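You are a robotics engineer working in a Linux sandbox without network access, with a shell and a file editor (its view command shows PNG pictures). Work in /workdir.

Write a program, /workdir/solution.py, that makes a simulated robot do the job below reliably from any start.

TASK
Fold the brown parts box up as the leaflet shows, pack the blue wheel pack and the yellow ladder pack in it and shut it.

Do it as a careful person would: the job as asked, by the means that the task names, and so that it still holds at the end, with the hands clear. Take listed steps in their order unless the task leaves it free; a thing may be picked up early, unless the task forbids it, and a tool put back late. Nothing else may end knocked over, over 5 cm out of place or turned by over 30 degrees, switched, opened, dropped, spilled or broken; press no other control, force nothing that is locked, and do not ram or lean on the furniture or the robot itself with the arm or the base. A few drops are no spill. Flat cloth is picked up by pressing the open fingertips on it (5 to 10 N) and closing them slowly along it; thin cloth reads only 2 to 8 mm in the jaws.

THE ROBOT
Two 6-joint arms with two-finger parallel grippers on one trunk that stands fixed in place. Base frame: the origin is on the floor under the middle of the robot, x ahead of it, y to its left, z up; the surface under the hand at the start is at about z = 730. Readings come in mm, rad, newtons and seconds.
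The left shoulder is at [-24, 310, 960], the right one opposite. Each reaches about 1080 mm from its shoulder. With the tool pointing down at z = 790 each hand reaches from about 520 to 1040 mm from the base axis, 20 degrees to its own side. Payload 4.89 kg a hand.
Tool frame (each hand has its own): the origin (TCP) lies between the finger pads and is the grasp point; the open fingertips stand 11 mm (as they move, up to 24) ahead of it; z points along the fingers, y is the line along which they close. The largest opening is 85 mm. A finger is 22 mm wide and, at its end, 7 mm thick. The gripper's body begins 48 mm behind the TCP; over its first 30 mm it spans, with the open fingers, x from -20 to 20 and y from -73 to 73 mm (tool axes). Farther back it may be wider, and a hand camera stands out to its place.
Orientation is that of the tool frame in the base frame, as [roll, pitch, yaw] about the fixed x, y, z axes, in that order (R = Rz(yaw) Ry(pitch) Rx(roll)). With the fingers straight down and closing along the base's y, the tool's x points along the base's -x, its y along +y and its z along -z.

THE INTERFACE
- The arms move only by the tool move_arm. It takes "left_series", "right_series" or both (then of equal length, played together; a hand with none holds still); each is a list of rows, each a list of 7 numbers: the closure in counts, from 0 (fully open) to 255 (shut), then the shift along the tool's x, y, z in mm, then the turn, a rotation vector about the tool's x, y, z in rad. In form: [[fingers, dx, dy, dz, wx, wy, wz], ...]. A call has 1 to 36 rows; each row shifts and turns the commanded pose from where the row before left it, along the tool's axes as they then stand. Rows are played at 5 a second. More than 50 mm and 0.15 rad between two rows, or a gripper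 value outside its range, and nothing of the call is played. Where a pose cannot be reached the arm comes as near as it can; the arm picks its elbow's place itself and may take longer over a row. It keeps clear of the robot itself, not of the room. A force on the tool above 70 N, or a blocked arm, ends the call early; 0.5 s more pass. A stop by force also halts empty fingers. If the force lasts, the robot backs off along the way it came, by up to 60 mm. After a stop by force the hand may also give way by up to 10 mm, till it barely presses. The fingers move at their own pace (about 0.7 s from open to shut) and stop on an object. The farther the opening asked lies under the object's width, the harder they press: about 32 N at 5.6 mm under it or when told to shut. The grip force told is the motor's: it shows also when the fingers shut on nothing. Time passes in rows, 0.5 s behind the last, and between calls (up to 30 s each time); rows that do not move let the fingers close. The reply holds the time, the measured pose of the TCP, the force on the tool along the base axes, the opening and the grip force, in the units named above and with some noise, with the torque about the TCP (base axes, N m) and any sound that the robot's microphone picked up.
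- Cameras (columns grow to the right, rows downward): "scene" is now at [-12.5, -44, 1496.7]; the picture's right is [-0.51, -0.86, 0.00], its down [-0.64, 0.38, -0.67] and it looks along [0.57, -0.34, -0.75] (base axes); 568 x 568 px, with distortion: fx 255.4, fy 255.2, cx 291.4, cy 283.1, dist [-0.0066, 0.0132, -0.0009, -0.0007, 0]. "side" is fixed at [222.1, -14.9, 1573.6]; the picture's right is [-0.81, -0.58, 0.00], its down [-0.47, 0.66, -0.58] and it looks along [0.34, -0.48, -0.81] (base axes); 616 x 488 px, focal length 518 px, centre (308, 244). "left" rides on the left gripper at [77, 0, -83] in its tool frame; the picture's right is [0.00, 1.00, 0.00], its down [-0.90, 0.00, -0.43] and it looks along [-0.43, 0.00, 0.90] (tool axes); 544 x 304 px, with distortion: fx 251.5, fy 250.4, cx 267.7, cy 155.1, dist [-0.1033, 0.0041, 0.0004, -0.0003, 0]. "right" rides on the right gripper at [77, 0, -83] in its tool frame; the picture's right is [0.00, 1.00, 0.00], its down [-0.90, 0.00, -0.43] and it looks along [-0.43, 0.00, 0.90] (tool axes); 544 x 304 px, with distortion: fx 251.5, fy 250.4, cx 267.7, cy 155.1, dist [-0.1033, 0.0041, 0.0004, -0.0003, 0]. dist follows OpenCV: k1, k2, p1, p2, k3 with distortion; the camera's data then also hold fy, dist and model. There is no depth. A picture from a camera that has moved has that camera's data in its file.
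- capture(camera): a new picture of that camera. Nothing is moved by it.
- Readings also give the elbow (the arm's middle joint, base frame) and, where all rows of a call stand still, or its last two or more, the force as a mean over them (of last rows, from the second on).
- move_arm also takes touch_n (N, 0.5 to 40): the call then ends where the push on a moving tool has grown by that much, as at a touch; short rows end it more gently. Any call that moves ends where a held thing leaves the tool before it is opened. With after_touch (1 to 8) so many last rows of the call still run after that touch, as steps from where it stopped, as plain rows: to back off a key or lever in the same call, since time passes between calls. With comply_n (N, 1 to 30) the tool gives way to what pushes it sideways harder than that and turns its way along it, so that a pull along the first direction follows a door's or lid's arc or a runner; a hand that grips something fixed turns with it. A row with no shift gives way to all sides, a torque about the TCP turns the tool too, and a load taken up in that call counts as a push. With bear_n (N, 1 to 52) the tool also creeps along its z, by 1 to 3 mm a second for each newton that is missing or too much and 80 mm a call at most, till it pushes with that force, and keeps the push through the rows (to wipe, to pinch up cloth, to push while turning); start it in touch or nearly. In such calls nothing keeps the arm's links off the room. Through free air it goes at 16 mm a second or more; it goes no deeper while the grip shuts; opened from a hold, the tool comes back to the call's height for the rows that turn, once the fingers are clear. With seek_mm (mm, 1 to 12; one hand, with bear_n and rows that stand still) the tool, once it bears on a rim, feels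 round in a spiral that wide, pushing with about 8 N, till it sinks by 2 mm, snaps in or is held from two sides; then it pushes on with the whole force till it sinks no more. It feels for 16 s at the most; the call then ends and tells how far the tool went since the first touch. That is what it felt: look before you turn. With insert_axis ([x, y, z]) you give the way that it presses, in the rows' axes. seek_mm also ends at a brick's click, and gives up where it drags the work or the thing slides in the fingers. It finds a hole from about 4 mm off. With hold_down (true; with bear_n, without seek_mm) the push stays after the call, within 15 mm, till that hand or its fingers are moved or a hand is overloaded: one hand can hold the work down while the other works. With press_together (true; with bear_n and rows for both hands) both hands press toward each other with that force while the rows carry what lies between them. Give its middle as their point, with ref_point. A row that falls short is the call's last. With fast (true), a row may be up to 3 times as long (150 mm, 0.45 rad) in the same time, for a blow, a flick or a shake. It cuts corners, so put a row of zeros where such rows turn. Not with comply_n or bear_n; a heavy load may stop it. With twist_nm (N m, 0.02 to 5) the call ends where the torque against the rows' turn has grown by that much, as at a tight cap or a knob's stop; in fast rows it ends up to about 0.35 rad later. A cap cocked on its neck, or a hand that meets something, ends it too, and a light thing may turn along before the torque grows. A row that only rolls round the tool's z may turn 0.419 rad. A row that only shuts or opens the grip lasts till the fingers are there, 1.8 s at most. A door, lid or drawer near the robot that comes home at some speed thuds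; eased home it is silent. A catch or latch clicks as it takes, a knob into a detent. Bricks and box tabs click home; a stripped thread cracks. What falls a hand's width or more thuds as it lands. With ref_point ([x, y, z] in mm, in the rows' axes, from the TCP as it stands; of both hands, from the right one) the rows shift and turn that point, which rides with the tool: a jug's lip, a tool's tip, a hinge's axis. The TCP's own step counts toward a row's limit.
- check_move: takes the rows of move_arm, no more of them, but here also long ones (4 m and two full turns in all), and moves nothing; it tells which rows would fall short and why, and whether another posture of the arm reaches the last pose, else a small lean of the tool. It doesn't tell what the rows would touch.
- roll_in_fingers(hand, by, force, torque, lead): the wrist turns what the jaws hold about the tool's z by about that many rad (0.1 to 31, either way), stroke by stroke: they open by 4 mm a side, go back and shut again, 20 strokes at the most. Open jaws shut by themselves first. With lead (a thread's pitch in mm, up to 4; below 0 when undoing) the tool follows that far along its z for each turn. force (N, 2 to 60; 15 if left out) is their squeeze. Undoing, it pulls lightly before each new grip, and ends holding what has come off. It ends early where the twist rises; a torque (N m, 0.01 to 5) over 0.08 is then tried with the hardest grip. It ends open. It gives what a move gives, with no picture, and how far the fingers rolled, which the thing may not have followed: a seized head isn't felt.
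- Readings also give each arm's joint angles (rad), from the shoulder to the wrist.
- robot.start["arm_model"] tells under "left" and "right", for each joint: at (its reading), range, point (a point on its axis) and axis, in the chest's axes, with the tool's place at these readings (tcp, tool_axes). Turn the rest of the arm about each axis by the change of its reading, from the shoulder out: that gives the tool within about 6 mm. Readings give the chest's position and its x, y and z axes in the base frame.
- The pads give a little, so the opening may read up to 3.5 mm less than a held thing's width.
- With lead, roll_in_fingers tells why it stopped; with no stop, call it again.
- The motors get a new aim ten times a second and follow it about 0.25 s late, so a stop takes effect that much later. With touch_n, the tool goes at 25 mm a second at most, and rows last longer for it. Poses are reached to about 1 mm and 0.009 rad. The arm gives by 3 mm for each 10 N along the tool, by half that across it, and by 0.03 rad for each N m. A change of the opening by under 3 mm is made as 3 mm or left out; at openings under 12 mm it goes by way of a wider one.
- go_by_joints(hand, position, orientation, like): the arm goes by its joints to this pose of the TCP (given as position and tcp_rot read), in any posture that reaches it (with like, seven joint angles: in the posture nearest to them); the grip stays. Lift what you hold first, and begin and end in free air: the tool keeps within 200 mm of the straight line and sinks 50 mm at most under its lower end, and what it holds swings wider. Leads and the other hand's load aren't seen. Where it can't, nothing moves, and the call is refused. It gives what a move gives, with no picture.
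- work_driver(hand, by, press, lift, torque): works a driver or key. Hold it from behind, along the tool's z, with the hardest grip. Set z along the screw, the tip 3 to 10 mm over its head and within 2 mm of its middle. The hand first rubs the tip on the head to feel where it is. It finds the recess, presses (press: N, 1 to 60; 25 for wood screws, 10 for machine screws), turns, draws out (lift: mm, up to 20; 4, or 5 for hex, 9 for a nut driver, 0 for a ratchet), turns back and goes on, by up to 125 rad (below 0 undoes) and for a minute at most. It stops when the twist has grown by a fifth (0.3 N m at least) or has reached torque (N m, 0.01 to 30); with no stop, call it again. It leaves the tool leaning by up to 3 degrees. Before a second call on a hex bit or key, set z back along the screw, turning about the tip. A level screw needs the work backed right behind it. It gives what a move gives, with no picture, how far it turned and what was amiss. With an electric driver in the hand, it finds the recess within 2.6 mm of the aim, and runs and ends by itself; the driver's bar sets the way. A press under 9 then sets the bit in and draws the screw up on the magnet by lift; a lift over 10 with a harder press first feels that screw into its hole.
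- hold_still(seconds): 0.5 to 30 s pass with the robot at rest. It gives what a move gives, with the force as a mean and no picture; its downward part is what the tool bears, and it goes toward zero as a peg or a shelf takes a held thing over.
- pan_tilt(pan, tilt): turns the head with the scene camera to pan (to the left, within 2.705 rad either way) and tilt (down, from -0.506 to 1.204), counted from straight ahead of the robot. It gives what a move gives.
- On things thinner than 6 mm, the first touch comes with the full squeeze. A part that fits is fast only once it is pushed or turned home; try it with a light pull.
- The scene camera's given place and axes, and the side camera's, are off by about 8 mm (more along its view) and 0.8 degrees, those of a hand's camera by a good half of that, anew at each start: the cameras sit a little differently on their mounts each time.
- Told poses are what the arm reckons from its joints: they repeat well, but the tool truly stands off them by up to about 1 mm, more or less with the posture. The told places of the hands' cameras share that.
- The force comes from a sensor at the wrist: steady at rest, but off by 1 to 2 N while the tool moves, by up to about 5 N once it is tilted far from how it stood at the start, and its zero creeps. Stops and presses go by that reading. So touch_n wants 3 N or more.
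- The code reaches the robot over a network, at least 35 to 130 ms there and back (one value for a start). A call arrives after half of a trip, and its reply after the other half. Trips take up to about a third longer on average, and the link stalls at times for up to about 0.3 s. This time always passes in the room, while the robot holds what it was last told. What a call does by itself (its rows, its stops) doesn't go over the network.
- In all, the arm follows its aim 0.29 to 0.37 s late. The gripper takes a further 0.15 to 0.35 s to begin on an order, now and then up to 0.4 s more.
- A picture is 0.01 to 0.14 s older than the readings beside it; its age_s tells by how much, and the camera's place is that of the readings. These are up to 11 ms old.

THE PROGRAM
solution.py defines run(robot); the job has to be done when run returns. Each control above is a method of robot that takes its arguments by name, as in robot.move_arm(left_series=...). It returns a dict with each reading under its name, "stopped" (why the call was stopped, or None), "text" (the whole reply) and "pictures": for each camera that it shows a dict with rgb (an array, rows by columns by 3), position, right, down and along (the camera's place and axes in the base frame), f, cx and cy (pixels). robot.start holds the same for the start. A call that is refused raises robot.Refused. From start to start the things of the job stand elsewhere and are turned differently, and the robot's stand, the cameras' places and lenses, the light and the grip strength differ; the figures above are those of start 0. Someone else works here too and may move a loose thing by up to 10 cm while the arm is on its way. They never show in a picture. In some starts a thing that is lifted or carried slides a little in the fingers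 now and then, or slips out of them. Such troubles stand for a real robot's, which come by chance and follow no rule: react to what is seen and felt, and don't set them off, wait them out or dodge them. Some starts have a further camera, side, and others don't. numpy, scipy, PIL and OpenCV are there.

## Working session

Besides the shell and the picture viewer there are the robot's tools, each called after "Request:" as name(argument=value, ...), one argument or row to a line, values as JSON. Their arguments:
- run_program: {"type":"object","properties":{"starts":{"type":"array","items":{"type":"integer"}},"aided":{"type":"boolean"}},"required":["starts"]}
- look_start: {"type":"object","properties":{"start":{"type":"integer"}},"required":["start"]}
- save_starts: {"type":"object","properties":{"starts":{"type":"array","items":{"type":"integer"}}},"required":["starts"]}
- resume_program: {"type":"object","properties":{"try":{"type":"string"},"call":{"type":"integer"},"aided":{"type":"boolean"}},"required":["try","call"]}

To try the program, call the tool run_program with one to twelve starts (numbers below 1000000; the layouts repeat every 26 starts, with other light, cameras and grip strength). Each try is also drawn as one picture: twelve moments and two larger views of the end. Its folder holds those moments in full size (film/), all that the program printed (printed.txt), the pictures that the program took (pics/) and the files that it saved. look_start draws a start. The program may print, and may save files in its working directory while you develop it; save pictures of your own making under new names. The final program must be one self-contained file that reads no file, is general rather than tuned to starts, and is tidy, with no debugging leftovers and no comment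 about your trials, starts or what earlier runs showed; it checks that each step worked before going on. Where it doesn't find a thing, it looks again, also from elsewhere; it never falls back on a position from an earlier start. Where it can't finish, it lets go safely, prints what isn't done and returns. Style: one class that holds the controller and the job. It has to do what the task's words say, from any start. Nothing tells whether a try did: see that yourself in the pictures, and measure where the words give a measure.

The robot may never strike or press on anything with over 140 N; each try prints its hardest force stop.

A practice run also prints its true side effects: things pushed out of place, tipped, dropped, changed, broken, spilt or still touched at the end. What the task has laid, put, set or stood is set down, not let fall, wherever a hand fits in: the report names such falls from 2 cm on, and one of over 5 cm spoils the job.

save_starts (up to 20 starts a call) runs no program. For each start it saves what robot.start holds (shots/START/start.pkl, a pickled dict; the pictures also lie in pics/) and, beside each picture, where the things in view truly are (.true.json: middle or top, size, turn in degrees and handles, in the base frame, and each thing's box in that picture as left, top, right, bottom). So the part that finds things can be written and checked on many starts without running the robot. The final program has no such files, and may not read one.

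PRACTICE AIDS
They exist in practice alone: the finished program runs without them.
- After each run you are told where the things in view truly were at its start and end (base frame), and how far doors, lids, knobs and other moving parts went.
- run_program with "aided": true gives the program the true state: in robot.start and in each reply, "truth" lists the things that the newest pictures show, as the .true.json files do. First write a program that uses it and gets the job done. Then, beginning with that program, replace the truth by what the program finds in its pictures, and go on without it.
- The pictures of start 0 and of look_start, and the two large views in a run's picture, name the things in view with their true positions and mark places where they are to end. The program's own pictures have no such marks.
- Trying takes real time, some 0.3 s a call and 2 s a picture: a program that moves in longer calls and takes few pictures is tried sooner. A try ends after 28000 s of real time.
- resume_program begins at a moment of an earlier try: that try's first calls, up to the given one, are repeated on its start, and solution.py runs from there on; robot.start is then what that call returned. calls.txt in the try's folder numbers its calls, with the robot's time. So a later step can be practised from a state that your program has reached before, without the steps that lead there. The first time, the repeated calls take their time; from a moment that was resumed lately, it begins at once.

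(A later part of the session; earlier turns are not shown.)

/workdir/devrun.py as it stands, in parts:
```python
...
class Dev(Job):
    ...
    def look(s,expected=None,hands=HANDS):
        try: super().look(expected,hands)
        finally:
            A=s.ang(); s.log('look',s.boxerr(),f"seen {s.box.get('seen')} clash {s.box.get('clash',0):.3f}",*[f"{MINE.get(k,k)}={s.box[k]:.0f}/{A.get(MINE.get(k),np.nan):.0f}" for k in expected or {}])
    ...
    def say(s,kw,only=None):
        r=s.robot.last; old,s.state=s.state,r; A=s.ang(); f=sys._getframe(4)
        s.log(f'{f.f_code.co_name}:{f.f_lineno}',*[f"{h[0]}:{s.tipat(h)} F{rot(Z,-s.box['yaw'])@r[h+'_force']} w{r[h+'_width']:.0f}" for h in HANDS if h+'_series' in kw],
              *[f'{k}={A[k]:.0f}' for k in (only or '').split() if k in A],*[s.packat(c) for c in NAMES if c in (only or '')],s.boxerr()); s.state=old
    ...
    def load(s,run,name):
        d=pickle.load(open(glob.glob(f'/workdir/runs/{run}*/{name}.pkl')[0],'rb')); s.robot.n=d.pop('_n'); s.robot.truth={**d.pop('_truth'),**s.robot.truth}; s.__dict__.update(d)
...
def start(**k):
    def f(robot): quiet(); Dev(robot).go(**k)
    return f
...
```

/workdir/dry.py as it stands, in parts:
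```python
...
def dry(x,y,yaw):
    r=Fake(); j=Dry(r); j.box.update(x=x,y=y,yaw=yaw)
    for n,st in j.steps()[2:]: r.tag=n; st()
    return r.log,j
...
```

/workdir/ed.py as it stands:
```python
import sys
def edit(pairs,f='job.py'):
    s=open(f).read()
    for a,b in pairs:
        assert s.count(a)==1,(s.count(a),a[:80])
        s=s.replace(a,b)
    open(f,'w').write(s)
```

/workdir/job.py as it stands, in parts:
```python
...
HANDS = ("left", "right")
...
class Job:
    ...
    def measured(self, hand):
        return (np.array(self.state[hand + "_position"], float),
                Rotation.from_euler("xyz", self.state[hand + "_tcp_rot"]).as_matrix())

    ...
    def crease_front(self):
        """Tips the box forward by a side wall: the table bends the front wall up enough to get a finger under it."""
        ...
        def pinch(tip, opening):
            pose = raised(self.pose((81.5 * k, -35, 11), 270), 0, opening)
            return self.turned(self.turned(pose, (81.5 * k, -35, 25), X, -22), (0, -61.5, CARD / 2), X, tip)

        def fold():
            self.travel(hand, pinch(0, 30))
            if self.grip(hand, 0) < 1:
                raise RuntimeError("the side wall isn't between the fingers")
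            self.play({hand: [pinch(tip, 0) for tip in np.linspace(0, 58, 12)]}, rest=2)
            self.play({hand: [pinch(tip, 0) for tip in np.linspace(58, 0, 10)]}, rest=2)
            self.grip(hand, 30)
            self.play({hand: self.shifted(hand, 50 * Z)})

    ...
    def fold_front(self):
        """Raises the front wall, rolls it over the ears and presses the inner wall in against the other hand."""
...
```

```bash
cd /workdir; cat > t_gap.py <<'EOF'
from dry import *
log,j=dry(610,130,-86); out={}
for tag,names,P,moved in log:
    if tag.startswith('roll'):
        g=clear.gap(P['left'],P['right']); k=names.split()[0]+names.split()[1] if 'travel' in names else names.split()[0]
        out[k]=min(out.get(k,999),round(g))
print(out)
EOF
python3 t_gap.py; sed -n 838,860p job.py
```

```text
{'travel:475hold:500': 160, 'travel:476hold:500': 175, 'press:23': 198, 'travel:475fold:840': 145, 'travel:476fold:840': 182, 'fold:841': 113, 'fold:842': 13, 'ease_off:25': 8, 'travel:475fold:845': 6, 'fold:846': 66, 'travel:475fold:847': 49, 'travel:475fold:848': 52, 'travel:476fold:848': 52, 'fold:849': 27, 'fold:850': 5, 'fold:851': 7, 'fold:852': 14, 'fold:855': -6, 'fold:856': -2, 'travel:475fold:857': 49, 'fold:858': 69, 'travel:475stand_by:505': 30}
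        def fold():
            self.hold(backer, (-35, 35, CARD), 140, 35)
            self.travel(hand, self.pose((0, -175, 8), 0, 35, 270))
            self.play({hand: [self.pose((0, -140, 14), 0, 35, 270)] + [finger(a, 3, 3, 35) for a in range(40, 71, 10)]}, step=6)
            self.play({hand: [finger(*q) for q in ((85, 5, 5, 30), (92, 15, 12, 30), (92, 35, 12, 25), (92, 55, 12, 15),
                                                   (92, 70, 12, 10), (90, 85, 12, 0))]}, step=4, turn=0.06)
            self.ease_off(backer)
            self.travel(backer, self.pose((-150, -20, 100), 270, 22, 200), over=60)
            self.play({hand: finger(90, 85, 12, -20)}, step=3, turn=0.06)
            self.travel(backer, self.pose((-70, -115, 70), 270, 38, 270), over=60)
            self.travel(backer, backstop(-90), over=40)
            self.play({backer: backstop(-62)}, step=4)
            self.play({hand: [finger(90, 70, 20, -25, 3), raised(finger(91, 90, 25, -25, 4), -6)]}, step=2, rest=3)
            self.play({hand: [finger(91, 88, 30, -25, 8), finger(91, 88, 30, -25, 36)]}, step=3)
            self.play({hand: [finger(*q, 36) for q in ((91, 88, 45, -25), (91, 89, 60, -28), (91, 86, 72, -30),
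                                                       (91, 84, 85, -30), (91, 84, 95, -30))]}, step=3, turn=0.06, rest=2)
            for deeper in (3, 6, 9, 11):
                self.play({hand: finger(91, 84, 95, -30, 36, deeper), backer: backstop(-61 + deeper)}, step=2, rest=3)
            self.play({hand: finger(90, 90, 90, -30, deeper=-15), backer: backstop(-85)}, step=3)
            self.travel(backer, self.pose((-70, -115, 70), 270, 38, 270), over=40)
            self.play({hand: [self.pose((0, -12, 40), 0, -20, 270), self.pose((0, 0, 70), 0)]})

        self.until(lambda: abs(self.box["front wall"] - 90) < 12, fold, chain)
```

Request:
resume_program(
  try="051_start43",
  call=132,
  aided=true,
)

```text
start 43: the program ran to its end; ended at 372 s after 25 calls; force stops 0; side effects: none; picture: runs/055_start43/film.png
truly, at the start (base frame, mm): brown parts box middle [726.0, 82.0, 731.0], turned -28.0 degrees; blue wheel pack middle [1030.0, -55.0, 747.0], turned -11.0 degrees; brown parts box inside top [727.0, 84.0, 733.0], turned -28.0 degrees; yellow ladder pack middle [1013.0, -144.0, 747.0], turned -11.0 degrees; brown parts box left lid wing middle [721.0, 271.0, 731.0], turned to 0.0 degrees (shut 90.0, open 0.0); brown parts box left back ear middle [674.0, 204.0, 731.0], turned to 0.0 degrees (shut 90.0, open 0.0); brown parts box lid middle [802.0, 225.0, 731.0], turned to -0.0 degrees (shut 90.0, open 0.0); brown parts box back wall middle [765.0, 156.0, 731.0], turned to -0.0 degrees (shut 90.0, open 0.0); brown parts box lid flap middle [836.0, 290.0, 731.0], turned to 0.0 degrees (shut 90.0, open 0.0); brown parts box left side middle [635.0, 131.0, 731.0], turned to 0.0 degrees (shut 90.0, open 0.0); brown parts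 box right lid wing middle [885.0, 184.0, 731.0], turned to 0.0 degrees (shut 90.0, open 0.0); brown parts box right back ear middle [856.0, 107.0, 731.0], turned to 0.0 degrees (shut 90.0, open 0.0); brown parts box inner wall middle [664.0, -35.0, 731.0], turned to 0.0 degrees (shut 90.0, open 0.0); brown parts box left front ear middle [595.0, 55.0, 731.0], turned to -0.0 degrees (shut 90.0, open 0.0); brown parts box wall top middle [676.0, -13.0, 731.0], turned to -0.0 degrees (shut 90.0, open 0.0); brown parts box right side middle [818.0, 34.0, 731.0], turned to 0.0 degrees (shut 90.0, open 0.0)
truly, at the end (base frame, mm): brown parts box middle [609.0, 134.0, 732.0], turned -86.0 degrees; blue wheel pack middle [1030.0, -55.0, 747.0], turned -11.0 degrees; brown parts box inside top [611.0, 134.0, 733.0], turned -86.0 degrees; yellow ladder pack middle [1013.0, -144.0, 747.0], turned -11.0 degrees; brown parts box wall top middle [551.0, 129.0, 775.0], turned to 76.8 degrees (shut 90.0, open 0.0); brown parts box inner wall middle [554.0, 130.0, 755.0], turned to 102.0 degrees (shut 90.0, open 0.0); brown parts box front wall middle [547.0, 129.0, 753.0], turned to 89.5 degrees (shut 90.0, open 0.0); brown parts box left front ear middle [547.0, 184.0, 753.0], turned to 89.6 degrees (shut 90.0, open 0.0); brown parts box right front ear middle [555.0, 75.0, 753.0], turned to 89.6 degrees (shut 90.0, open 0.0); brown parts box right side middle [615.0, 53.0, 753.0], turned to 89.9 degrees (shut 90.0, open 0.0); brown parts box left side middle [603.0, 215.0, 753.0], turned to 90.0 degrees (shut 90.0, open 0.0); brown parts box back wall middle [692.0, 140.0, 732.0], turned to -0.0 degrees (shut 90.0, open 0.0); brown parts box right back ear middle [694.0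, 44.0, 753.0], turned to -36.9 degrees (shut 90.0, open 0.0); brown parts box left back ear middle [679.0, 236.0, 753.0], turned to -38.5 degrees (shut 90.0, open 0.0); brown parts box lid middle [770.0, 146.0, 732.0], turned to 0.0 degrees (shut 90.0, open 0.0); brown parts box right lid wing middle [779.0, 54.0, 732.0], turned to 0.6 degrees (shut 90.0, open 0.0)
truly, parts that move: brown parts box left lid wing turns from 90 (shut) to 0 (open) degrees: 0 at the start, 0 to 0.6 on the way, 0.6 at the end; brown parts box left back ear turns from 90 (shut) to 0 (open) degrees: 0 at the start, -38.6 to 0 on the way, -38.5 at the end; brown parts box lid turns from 90 (shut) to 0 (open) degrees: -0 at the start, -0 to -0 on the way, 0 at the end; brown parts box back wall turns from 90 (shut) to 0 (open) degrees: -0 at the start, -0 to 0.4 on the way, -0 at the end; brown parts box lid flap turns from 90 (shut) to 0 (open) degrees: 0 at the start, 0 to 0 on the way, 0 at the end; brown parts box left side turns from 90 (shut) to 0 (open) degrees: 0 at the start, 0 to 90 on the way, 90 at the end; brown parts box right lid wing turns from 90 (shut) to 0 (open) degrees: 0 at the start, 0 to 0.6 on the way, 0.6 at the end; brown parts box right back ear turns from 90 (shut) to 0 (open) degrees: 0 at the start, -37 to 0 on the way, -36.9 at the end
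140 t330 fold:842 r:[  0.  -26.3  48. ] F[ 1.5 -0.5  7.8] w0 FW=91 WT=56 IW=35 LFE=99 RS=83 
141 t333 ease_off:456 l:[-35.8  34.3  14.6] F[ 1.4 -0.4  1.6] w0 FW=91 WT=57 IW=36 LFE=99 RS=83 
142 t338 travel:475 l:[-150.3  -20.2  100.1] F[1.7 0.2 0.9] w0 FW=91 WT=59 IW=35 LFE=98 RS=84 
143 t340 fold:846 r:[ -0.1 -25.8  46.1] F[ 0.1 -1.5  2.6] w0 FW=91 WT=63 IW=33 LFE=97 RS=85 
144 t342 travel:475 l:[ -70.5 -114.5   69.7] F[ 0.7  0.5 -1.4] w0 FW=90 WT=64 IW=33 LFE=96 RS=85 
145 t343 travel:475 l:[ -0.5 -95.7  47.4] F[ 0.5  0.7 -1.5] w0 FW=90 WT=64 IW=33 LFE=96 RS=85 
146 t345 travel:476 l:[ -0.3 -95.8  34. ] F[ 0.9  0.7 -0.8] w0 FW=90 WT=64 IW=33 LFE=96 RS=85 
147 t347 fold:849 l:[ -0.2 -68.9  33.9] F[ 0.4 -2.2 -1.2] w0 FW=91 WT=64 IW=32 LFE=97 RS=85 
148 t352 fold:850 r:[ -0.3 -47.2  42.7] F[ 0.5  1.3 10.7] w0 FW=90 WT=91 IW=27 LFE=94 RS=89 
149 t355 fold:851 r:[ -0.5 -20.9  30.1] F[-0.2 -1.8  2.9] w0 FW=90 WT=90 IW=27 LFE=90 RS=89 
150 t358 fold:852 r:[  0.  -40.2  14.2] F[-1.5 11.6  3.1] w0 FW=91 WT=97 IW=58 LFE=90 RS=90 
151 t360 fold:855 l:[  0.4 -71.3  34.3] F[  2.2 -21.6   0.9] w0 r:[  0.6 -39.9  14.9] F[-1.4 19.7  1.7] w0 FW=91 WT=96 IW=59 LFE=90 RS=90 
152 t362 fold:855 l:[  0.4 -68.1  33.8] F[  0.5 -20.6  -0.8] w0 r:[  0.7 -43.4  15.5] F[ 0.6 18.3  3.6] w0 FW=91 WT=69 IW=104 LFE=90 RS=90 
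153 t364 fold:855 l:[  0.9 -66.6  34.4] F[  2.2 -26.    0.8] w0 r:[  0.9 -44.4  15.6] F[-1.9 25.3  1.2] w0 FW=91 WT=73 IW=107 LFE=90 RS=90 
154 t365 fold:855 l:[  0.9 -66.4  34.7] F[  0.7 -32.3   3.6] w0 r:[  1.  -44.3  15.9] F[-0.2 30.5 -0.2] w0 FW=91 WT=73 IW=107 LFE=90 RS=90 
155 t369 fold:856 l:[ -0.3 -91.   34. ] F[ 1.1  1.  -1.3] w0 r:[  0.1 -32.   21.7] F[-0.8 -1.4  0.2] w0 FW=90 WT=77 IW=102 LFE=90 RS=90 
156 t370 travel:475 l:[ -70.2 -115.5   70.3] F[ 0.8  0.9 -1.1] w0 FW=90 WT=77 IW=102 LFE=90 RS=90 
157 t372 fold:858 r:[-0.3  0.2 70.6] F[-0.2 -0.7  0.1] w0 FW=90 WT=77 IW=102 LFE=90 RS=90
```

```bash
cd /workdir; cat > solution.py <<'EOF'
import sys; sys.path.insert(0,'/workdir')
from devrun import *
def run(robot):
    j=Dev(robot); j.load('051_start43','cp7'); s=j
    j.aim={h:(*j.measured(h),0.0) for h in HANDS}
    j.look({"front wall": 90, "wall top": 80, "inner wall": 100})
    j.boxerr=lambda:''
    j.robot.verbose=lambda kw:j.say(kw,'FW WT IW LFE') if sys._getframe(4).f_code.co_name=='fold' else 0
    s.until=lambda d,a,e:a()
    s.fold_front()
EOF
```

```text
(no output)
```

Request:
resume_program(
  try="051_start43",
  call=159,
  aided=true,
)

```text
start 43: the program ran to its end; ended at 440 s after 29 calls; force stops 0; side effects: spares box inner is still touched; picture: runs/056_start43/film.png
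truly, at the start (base frame, mm): brown parts box middle [726.0, 82.0, 731.0], turned -28.0 degrees; blue wheel pack middle [1030.0, -55.0, 747.0], turned -11.0 degrees; brown parts box inside top [727.0, 84.0, 733.0], turned -28.0 degrees; yellow ladder pack middle [1013.0, -144.0, 747.0], turned -11.0 degrees; brown parts box left lid wing middle [721.0, 271.0, 731.0], turned to 0.0 degrees (shut 90.0, open 0.0); brown parts box left back ear middle [674.0, 204.0, 731.0], turned to 0.0 degrees (shut 90.0, open 0.0); brown parts box lid middle [802.0, 225.0, 731.0], turned to -0.0 degrees (shut 90.0, open 0.0); brown parts box back wall middle [765.0, 156.0, 731.0], turned to -0.0 degrees (shut 90.0, open 0.0); brown parts box lid flap middle [836.0, 290.0, 731.0], turned to 0.0 degrees (shut 90.0, open 0.0); brown parts box left side middle [635.0, 131.0, 731.0], turned to 0.0 degrees (shut 90.0, open 0.0); brown parts box right lid wing middle [885.0, 184.0, 731.0], turned to 0.0 degrees (shut 90.0, open 0.0); brown parts box right back ear middle [856.0, 107.0, 731.0], turned to 0.0 degrees (shut 90.0, open 0.0); brown parts box inner wall middle [664.0, -35.0, 731.0], turned to 0.0 degrees (shut 90.0, open 0.0); brown parts box left front ear middle [595.0, 55.0, 731.0], turned to -0.0 degrees (shut 90.0, open 0.0); brown parts box wall top middle [676.0, -13.0, 731.0], turned to -0.0 degrees (shut 90.0, open 0.0); brown parts box right side middle [818.0, 34.0, 731.0], turned to 0.0 degrees (shut 90.0, open 0.0)
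truly, at the end (base frame, mm): brown parts box middle [651.0, 138.0, 735.0], turned -86.0 degrees; blue wheel pack middle [1030.0, -55.0, 747.0], turned -11.0 degrees; brown parts box inside top [653.0, 138.0, 737.0], turned -86.0 degrees; yellow ladder pack middle [1013.0, -144.0, 747.0], turned -11.0 degrees; brown parts box inner wall middle [580.0, 133.0, 792.0], turned to 78.0 degrees (shut 90.0, open 0.0); brown parts box wall top middle [565.0, 132.0, 776.0], turned to 7.2 degrees (shut 90.0, open 0.0); brown parts box front wall middle [578.0, 133.0, 755.0], turned to 55.9 degrees (shut 90.0, open 0.0); brown parts box right front ear middle [595.0, 78.0, 760.0], turned to 85.8 degrees (shut 90.0, open 0.0); brown parts box left front ear middle [588.0, 189.0, 759.0], turned to 85.7 degrees (shut 90.0, open 0.0); brown parts box right side middle [657.0, 55.0, 757.0], turned to 87.1 degrees (shut 90.0, open 0.0); brown parts box left side middle [646.0, 220.0, 757.0], turned to 87.4 degrees (shut 90.0, open 0.0); brown parts box back wall middle [734.0, 143.0, 733.0], turned to 0.5 degrees (shut 90.0, open 0.0); brown parts box right back ear middle [735.0, 46.0, 754.0], turned to -36.9 degrees (shut 90.0, open 0.0); brown parts box left back ear middle [722.0, 240.0, 754.0], turned to -38.5 degrees (shut 90.0, open 0.0); brown parts box lid middle [812.0, 148.0, 732.0], turned to 0.5 degrees (shut 90.0, open 0.0); brown parts box right lid wing middle [821.0, 56.0, 733.0], turned to 0.5 degrees (shut 90.0, open 0.0)
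truly, parts that move: brown parts box left lid wing turns from 90 (shut) to 0 (open) degrees: 0 at the start, 0 to 0.6 on the way, 0.6 at the end; brown parts box left back ear turns from 90 (shut) to 0 (open) degrees: 0 at the start, -38.6 to 0 on the way, -38.5 at the end; brown parts box lid turns from 90 (shut) to 0 (open) degrees: -0 at the start, -0 to 1.4 on the way, 0.5 at the end; brown parts box back wall turns from 90 (shut) to 0 (open) degrees: -0 at the start, -0 to 2 on the way, 0.5 at the end; brown parts box lid flap turns from 90 (shut) to 0 (open) degrees: 0 at the start, 0 to 0 on the way, 0 at the end; brown parts box left side turns from 90 (shut) to 0 (open) degrees: 0 at the start, 0 to 92.9 on the way, 87.4 at the end; brown parts box right lid wing turns from 90 (shut) to 0 (open) degrees: 0 at the start, 0 to 0.6 on the way, 0.5 at the end; brown parts box right back ear turns from 90 (shut) to 0 (open) degrees: 0 at the start, -37 to 0 on the way, -36.9 at the end
136 t374 look err(0.3,1.2,0.6,0.3) seen 1674 clash 0.006 FW=52/52 WT=40/33 IW=64/70
141 t387 travel:475 r:[   2.4 -176.7   53.7] F[-1.9  0.1  1.4] w0 FW=52 WT=33 IW=70 LFE=84 
142 t389 travel:476 r:[   2.4 -177.6    8.8] F[-1.8  0.1  1.5] w0 FW=52 WT=33 IW=70 LFE=84 
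145 t402 ease_off:456 l:[-35.6  34.8  15. ] F[ 1.5 -0.4  1.1] w0 FW=68 WT=30 IW=94 LFE=88 
146 t407 travel:475 l:[-150.5  -20.4  100.5] F[2.  0.4 0.8] w0 FW=69 WT=30 IW=94 LFE=88 
148 t411 travel:475 l:[ -70.5 -115.3   69.8] F[ 0.6  1.  -0.7] w0 FW=71 WT=30 IW=94 LFE=91 
149 t413 travel:475 l:[ -1.  -96.7  47. ] F[ 0.7  1.4 -1. ] w0 FW=72 WT=30 IW=94 LFE=90 
150 t414 travel:476 l:[ -0.9 -96.9  33.9] F[ 0.9  1.  -0.7] w0 FW=72 WT=30 IW=94 LFE=89 
160 t438 travel:475 l:[ -70.1 -116.2   69.3] F[ 0.6  1.  -1. ] w0 FW=54 WT=10 IW=114 LFE=134
```

```bash
cd /workdir; for r in 047_start27 047_start30 047_start33 047_start28 051_start34 051_start45 051_start50 051_start29; do echo $r $(grep -E "look" runs/$r/log.txt | head -7 | grep -oE "(LS|RS|LFE|RFE|FW)=[-0-9]+/[-0-9]+" | sed 's/=[-0-9]*\//=/' | grep -v "=-" | tr '\n' ' '); done
cat > solution.py <<'EOF'
import sys; sys.path.insert(0,'/workdir')
from devrun import *
def run(robot):
    j=Dev(robot); j.load('051_start34','cp6'); s=j
    j.robot.verbose=lambda kw:j.say(kw,'FW WT LFE RFE LS RS') if sys._getframe(4).f_code.co_name!='travel' else 0
    s.until=lambda d,a,e:a()
    play=s.play
    def stepwise(paths,**k):
        f=sys._getframe(1)
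        if f.f_code.co_name=='fold' and isinstance(paths.get('left'),list):
            P=paths['left']
            for i in range(0,len(P),4): play({'left':P[i:i+4]},**k)
        else: return play(paths,**k)
    s.play=stepwise
    s.crease_front()
EOF
```

```text
047_start27 LS=87 RS=85 RFE=75 RS=81 LFE=76 LS=83 FW=22 FW=90 RS=90
047_start30 LS=87 RS=86 RFE=78 RS=81 LS=81 LFE=75 LS=83 FW=21 FW=90
047_start33 LS=86 RS=86 RFE=75 RS=81 LFE=75 LS=81 FW=22 FW=90 RS=90
047_start28 LS=88 RS=88 RFE=67 RS=87 LFE=76 LS=87 FW=23 FW=90 RS=91
051_start34 LS=87 RS=87 RFE=75 RS=82 LFE=69 LS=84 FW=11 FW=22 FW=90
051_start45 LS=87 RS=87 RFE=70 RS=84 LFE=70 LS=82 FW=15 FW=90 RS=90
051_start50 LS=87 RS=88 RFE=74 RS=83 LFE=70 LS=84 FW=21 FW=90 RS=90
051_start29 LS=88 RS=86 RFE=76 RS=81 LFE=76 LS=87 FW=22 FW=90 RS=90
```

Request:
resume_program(
  try="051_start34",
  call=120,
  aided=true,
)

```text
start 34: the program ran to its end; ended at 321 s after 11 calls; force stops 0; side effects: none; picture: runs/057_start34/film.png
truly, at the start (base frame, mm): brown parts box middle [722.0, 68.0, 731.0], turned -164.0 degrees; blue wheel pack middle [965.0, -39.0, 747.0], turned 80.0 degrees; brown parts box inside top [723.0, 66.0, 733.0], turned -164.0 degrees; yellow ladder pack middle [1054.0, -54.0, 747.0], turned 80.0 degrees; brown parts box inner wall middle [686.0, 195.0, 731.0], turned to 0.0 degrees (shut 90.0, open 0.0); brown parts box wall top middle [693.0, 172.0, 731.0], turned to -0.0 degrees (shut 90.0, open 0.0); brown parts box front wall middle [700.0, 148.0, 731.0], turned to -0.0 degrees (shut 90.0, open 0.0); brown parts box right front ear middle [600.0, 122.0, 731.0], turned to -0.0 degrees (shut 90.0, open 0.0); brown parts box left front ear middle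 [798.0, 178.0, 731.0], turned to -0.0 degrees (shut 90.0, open 0.0); brown parts box right lid wing middle [678.0, -115.0, 731.0], turned to 0.0 degrees (shut 90.0, open 0.0); brown parts box right back ear middle [646.0, -40.0, 731.0], turned to 0.0 degrees (shut 90.0, open 0.0); brown parts box right side middle [623.0, 40.0, 731.0], turned to 0.0 degrees (shut 90.0, open 0.0); brown parts box lid flap middle [786.0, -158.0, 731.0], turned to 0.0 degrees (shut 90.0, open 0.0); brown parts box left side middle [822.0, 96.0, 731.0], turned to 0.0 degrees (shut 90.0, open 0.0); brown parts box lid middle [766.0, -88.0, 731.0], turned to -0.0 degrees (shut 90.0, open 0.0); brown parts box back wall middle [745.0, -13.0, 731.0], turned to -0.0 degrees (shut 90.0, open 0.0)
truly, at the end (base frame, mm): brown parts box middle [600.0, 148.0, 732.0], turned -79.0 degrees; blue wheel pack middle [965.0, -39.0, 747.0], turned 80.0 degrees; brown parts box inside top [601.0, 148.0, 733.0], turned -79.0 degrees; yellow ladder pack middle [1054.0, -54.0, 747.0], turned 80.0 degrees; brown parts box left side middle [584.0, 229.0, 753.0], turned to 87.8 degrees (shut 90.0, open 0.0); brown parts box left front ear middle [525.0, 190.0, 754.0], turned to 75.1 degrees (shut 90.0, open 0.0); brown parts box front wall middle [518.0, 132.0, 736.0], turned to 12.5 degrees (shut 90.0, open 0.0); brown parts box left back ear middle [656.0, 259.0, 752.0], turned to -38.8 degrees (shut 90.0, open 0.0); brown parts box wall top middle [495.0, 127.0, 742.0], turned to 1.3 degrees (shut 90.0, open 0.0); brown parts box inner wall middle [471.0, 123.0, 748.0], turned to 1.3 degrees (shut 90.0, open 0.0); brown parts box right front ear middle [547.0, 79.0, 755.0], turned to 74.6 degrees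 (shut 90.0, open 0.0); brown parts box back wall middle [681.0, 164.0, 732.0], turned to -0.1 degrees (shut 90.0, open 0.0); brown parts box right side middle [616.0, 66.0, 753.0], turned to 84.5 degrees (shut 90.0, open 0.0); brown parts box left lid wing middle [743.0, 271.0, 732.0], turned to 0.3 degrees (shut 90.0, open 0.0); brown parts box right back ear middle [695.0, 67.0, 751.0], turned to -37.2 degrees (shut 90.0, open 0.0); brown parts box lid middle [758.0, 179.0, 732.0], turned to 0.0 degrees (shut 90.0, open 0.0)
truly, parts that move: brown parts box inner wall turns from 90 (shut) to 0 (open) degrees: 0 at the start, -0.1 to 1.8 on the way, 1.3 at the end; brown parts box wall top turns from 90 (shut) to 0 (open) degrees: -0 at the start, -0.1 to 7 on the way, 1.3 at the end; brown parts box front wall turns from 90 (shut) to 0 (open) degrees: -0 at the start, -0 to 41.3 on the way, 12.5 at the end; brown parts box right front ear turns from 90 (shut) to 0 (open) degrees: -0 at the start, -77.8 to 144.6 on the way, 74.6 at the end; brown parts box left front ear turns from 90 (shut) to 0 (open) degrees: -0 at the start, -78.7 to 145.6 on the way, 75.1 at the end; brown parts box right lid wing turns from 90 (shut) to 0 (open) degrees: 0 at the start, 0 to 0.1 on the way, 0.1 at the end; brown parts box right back ear turns from 90 (shut) to 0 (open) degrees: 0 at the start, -77.7 to 0.9 on the way, -37.2 at the end; brown parts box right side turns from 90 (shut) to 0 (open) degrees: 0 at the start, 0 to 160.6 on the way, 84.5 at the end
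123 t306 stepwise:13 l:[-82.  -39.2  11.8] F[-0.5  0.3  2.6] w3 FW=0 WT=-0 LFE=69 RFE=75 LS=90 RS=82 err(0.8,-1.7,-0.8,0.4)
124 t308 stepwise:12 l:[-81.4 -43.8  19.7] F[ 1.1 -0.1  3.9] w3 FW=11 WT=3 LFE=70 RFE=75 LS=88 RS=82 err(0.4,1.4,-18.8,-0.6) tilt15
125 t310 stepwise:12 l:[-81.6 -49.9  26. ] F[-2.   0.7  6.4] w4 FW=20 WT=7 LFE=71 RFE=75 LS=86 RS=82 err(-0.2,8.7,-35.8,-1.6) tilt28
126 t312 stepwise:12 l:[-81.6 -58.9  26.9] F[1.9 0.2 0.6] w3 FW=41 WT=4 LFE=85 RFE=76 LS=89 RS=81 err(0.8,23.8,-47.8,-0.6) tilt46
127 t314 stepwise:12 l:[-82.1 -51.2  23.3] F[ 0.7 -0.5 -0.7] w3 FW=23 WT=2 LFE=82 RFE=75 LS=90 RS=81 err(0.4,11.6,-31.8,-0.6) tilt27
128 t316 stepwise:12 l:[-82.  -42.5  17.2] F[-0.1 -0.6  1.4] w3 FW=18 WT=1 LFE=76 RFE=75 LS=88 RS=81 err(0.6,2.4,-4.8,0.4) tilt2
129 t318 stepwise:12 l:[-81.9 -39.4  14.1] F[ 0.5 -0.8  4.9] w3 FW=11 WT=1 LFE=75 RFE=75 LS=90 RS=84 err(0.0,-0.5,-2.8,0.4) tilt2
130 t320 stepwise:13 l:[-81.6 -39.   13.6] F[-0.2 -0.2  2.4] w30 FW=12 WT=1 LFE=75 RFE=75 LS=88 RS=84 err(0.0,-0.5,-0.8,0.4)
131 t321 stepwise:13 l:[-81.7 -40.3  63.4] F[-0.4 -0.   2.1] w30 FW=12 WT=1 LFE=75 RFE=75 LS=88 RS=84 err(0.0,-0.5,-0.8,0.4)
```

```bash
cd /workdir; python3 - <<'EOF'
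from ed import edit
edit([("X, -22), (0, -61.5","X, -28), (0, -61.5"),
("np.linspace(0, 58, 12)","np.linspace(0, 66, 13)"),("np.linspace(58, 0, 10)","np.linspace(66, 0, 11)"),
("for deeper in (3, 6, 9, 11):","for deeper in (3, 6, 9, 12):")],'job.py')
EOF
python3 dry.py 610 130 -86 | cut -c1-200
cat > solution.py <<'EOF'
import sys; sys.path.insert(0,'/workdir')
from devrun import *
run=start()
EOF
```

```text
re the blank         arms 269 gap 204 low 163 near 592 reachl 148 reachr 59 roll 55
the left side up     arms 69 gap 9 [fold:773 until:717 fold_side:777] low 35 near 621 reachl 148 reachr 193 roll 78
the right side up    arms 69 gap 9 [fold:773 until:717 fold_side:777] low 35 near 618 reachl 283 reachr 176 roll 78
the right front ear  arms 95 gap 46 low 35 near 523 reachl 179 reachr 193 roll 30
the left front ear i arms 99 gap 46 low 35 near 548 reachl 221 reachr 54 roll 41
e the front wall     arms 213 gap 162 low 38 near 425 reachl 130 reachr 193 roll 78
the front wall over  arms 61 gap -6 [fold:855 until:717 fold_front:860] low 26 near 303 reachl 97 reachr 48 roll 46
 the tabs home       arms 256 gap 162 low 85 near 478 reachl 176 roll 78
the right back ear i arms 107 gap 34 low 53 near 478 reachl 164 reachr 97 roll 78
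the left back ear in arms 87 gap 34 low 53 near 450 reachl 237 reachr 193 roll 78
the back wall up     arms 98 gap 36 low 21 near 492 reachl 9 [fold:887 until:717 fold_back:893] reachr 94 roll 78
the lid's wings and  arms 64 gap 15 [fold:913 until:717 fold_flap:916] low 35 near 679 reachl 61 reachr 51 roll 78
 the box up          arms 137 gap 70 low 25 near 466 reachl 202 reachr 159 roll 78
the lid              arms 90 gap 34 low 27 near 333 reachl 63 reachr 170 roll 78
1873 rows
```

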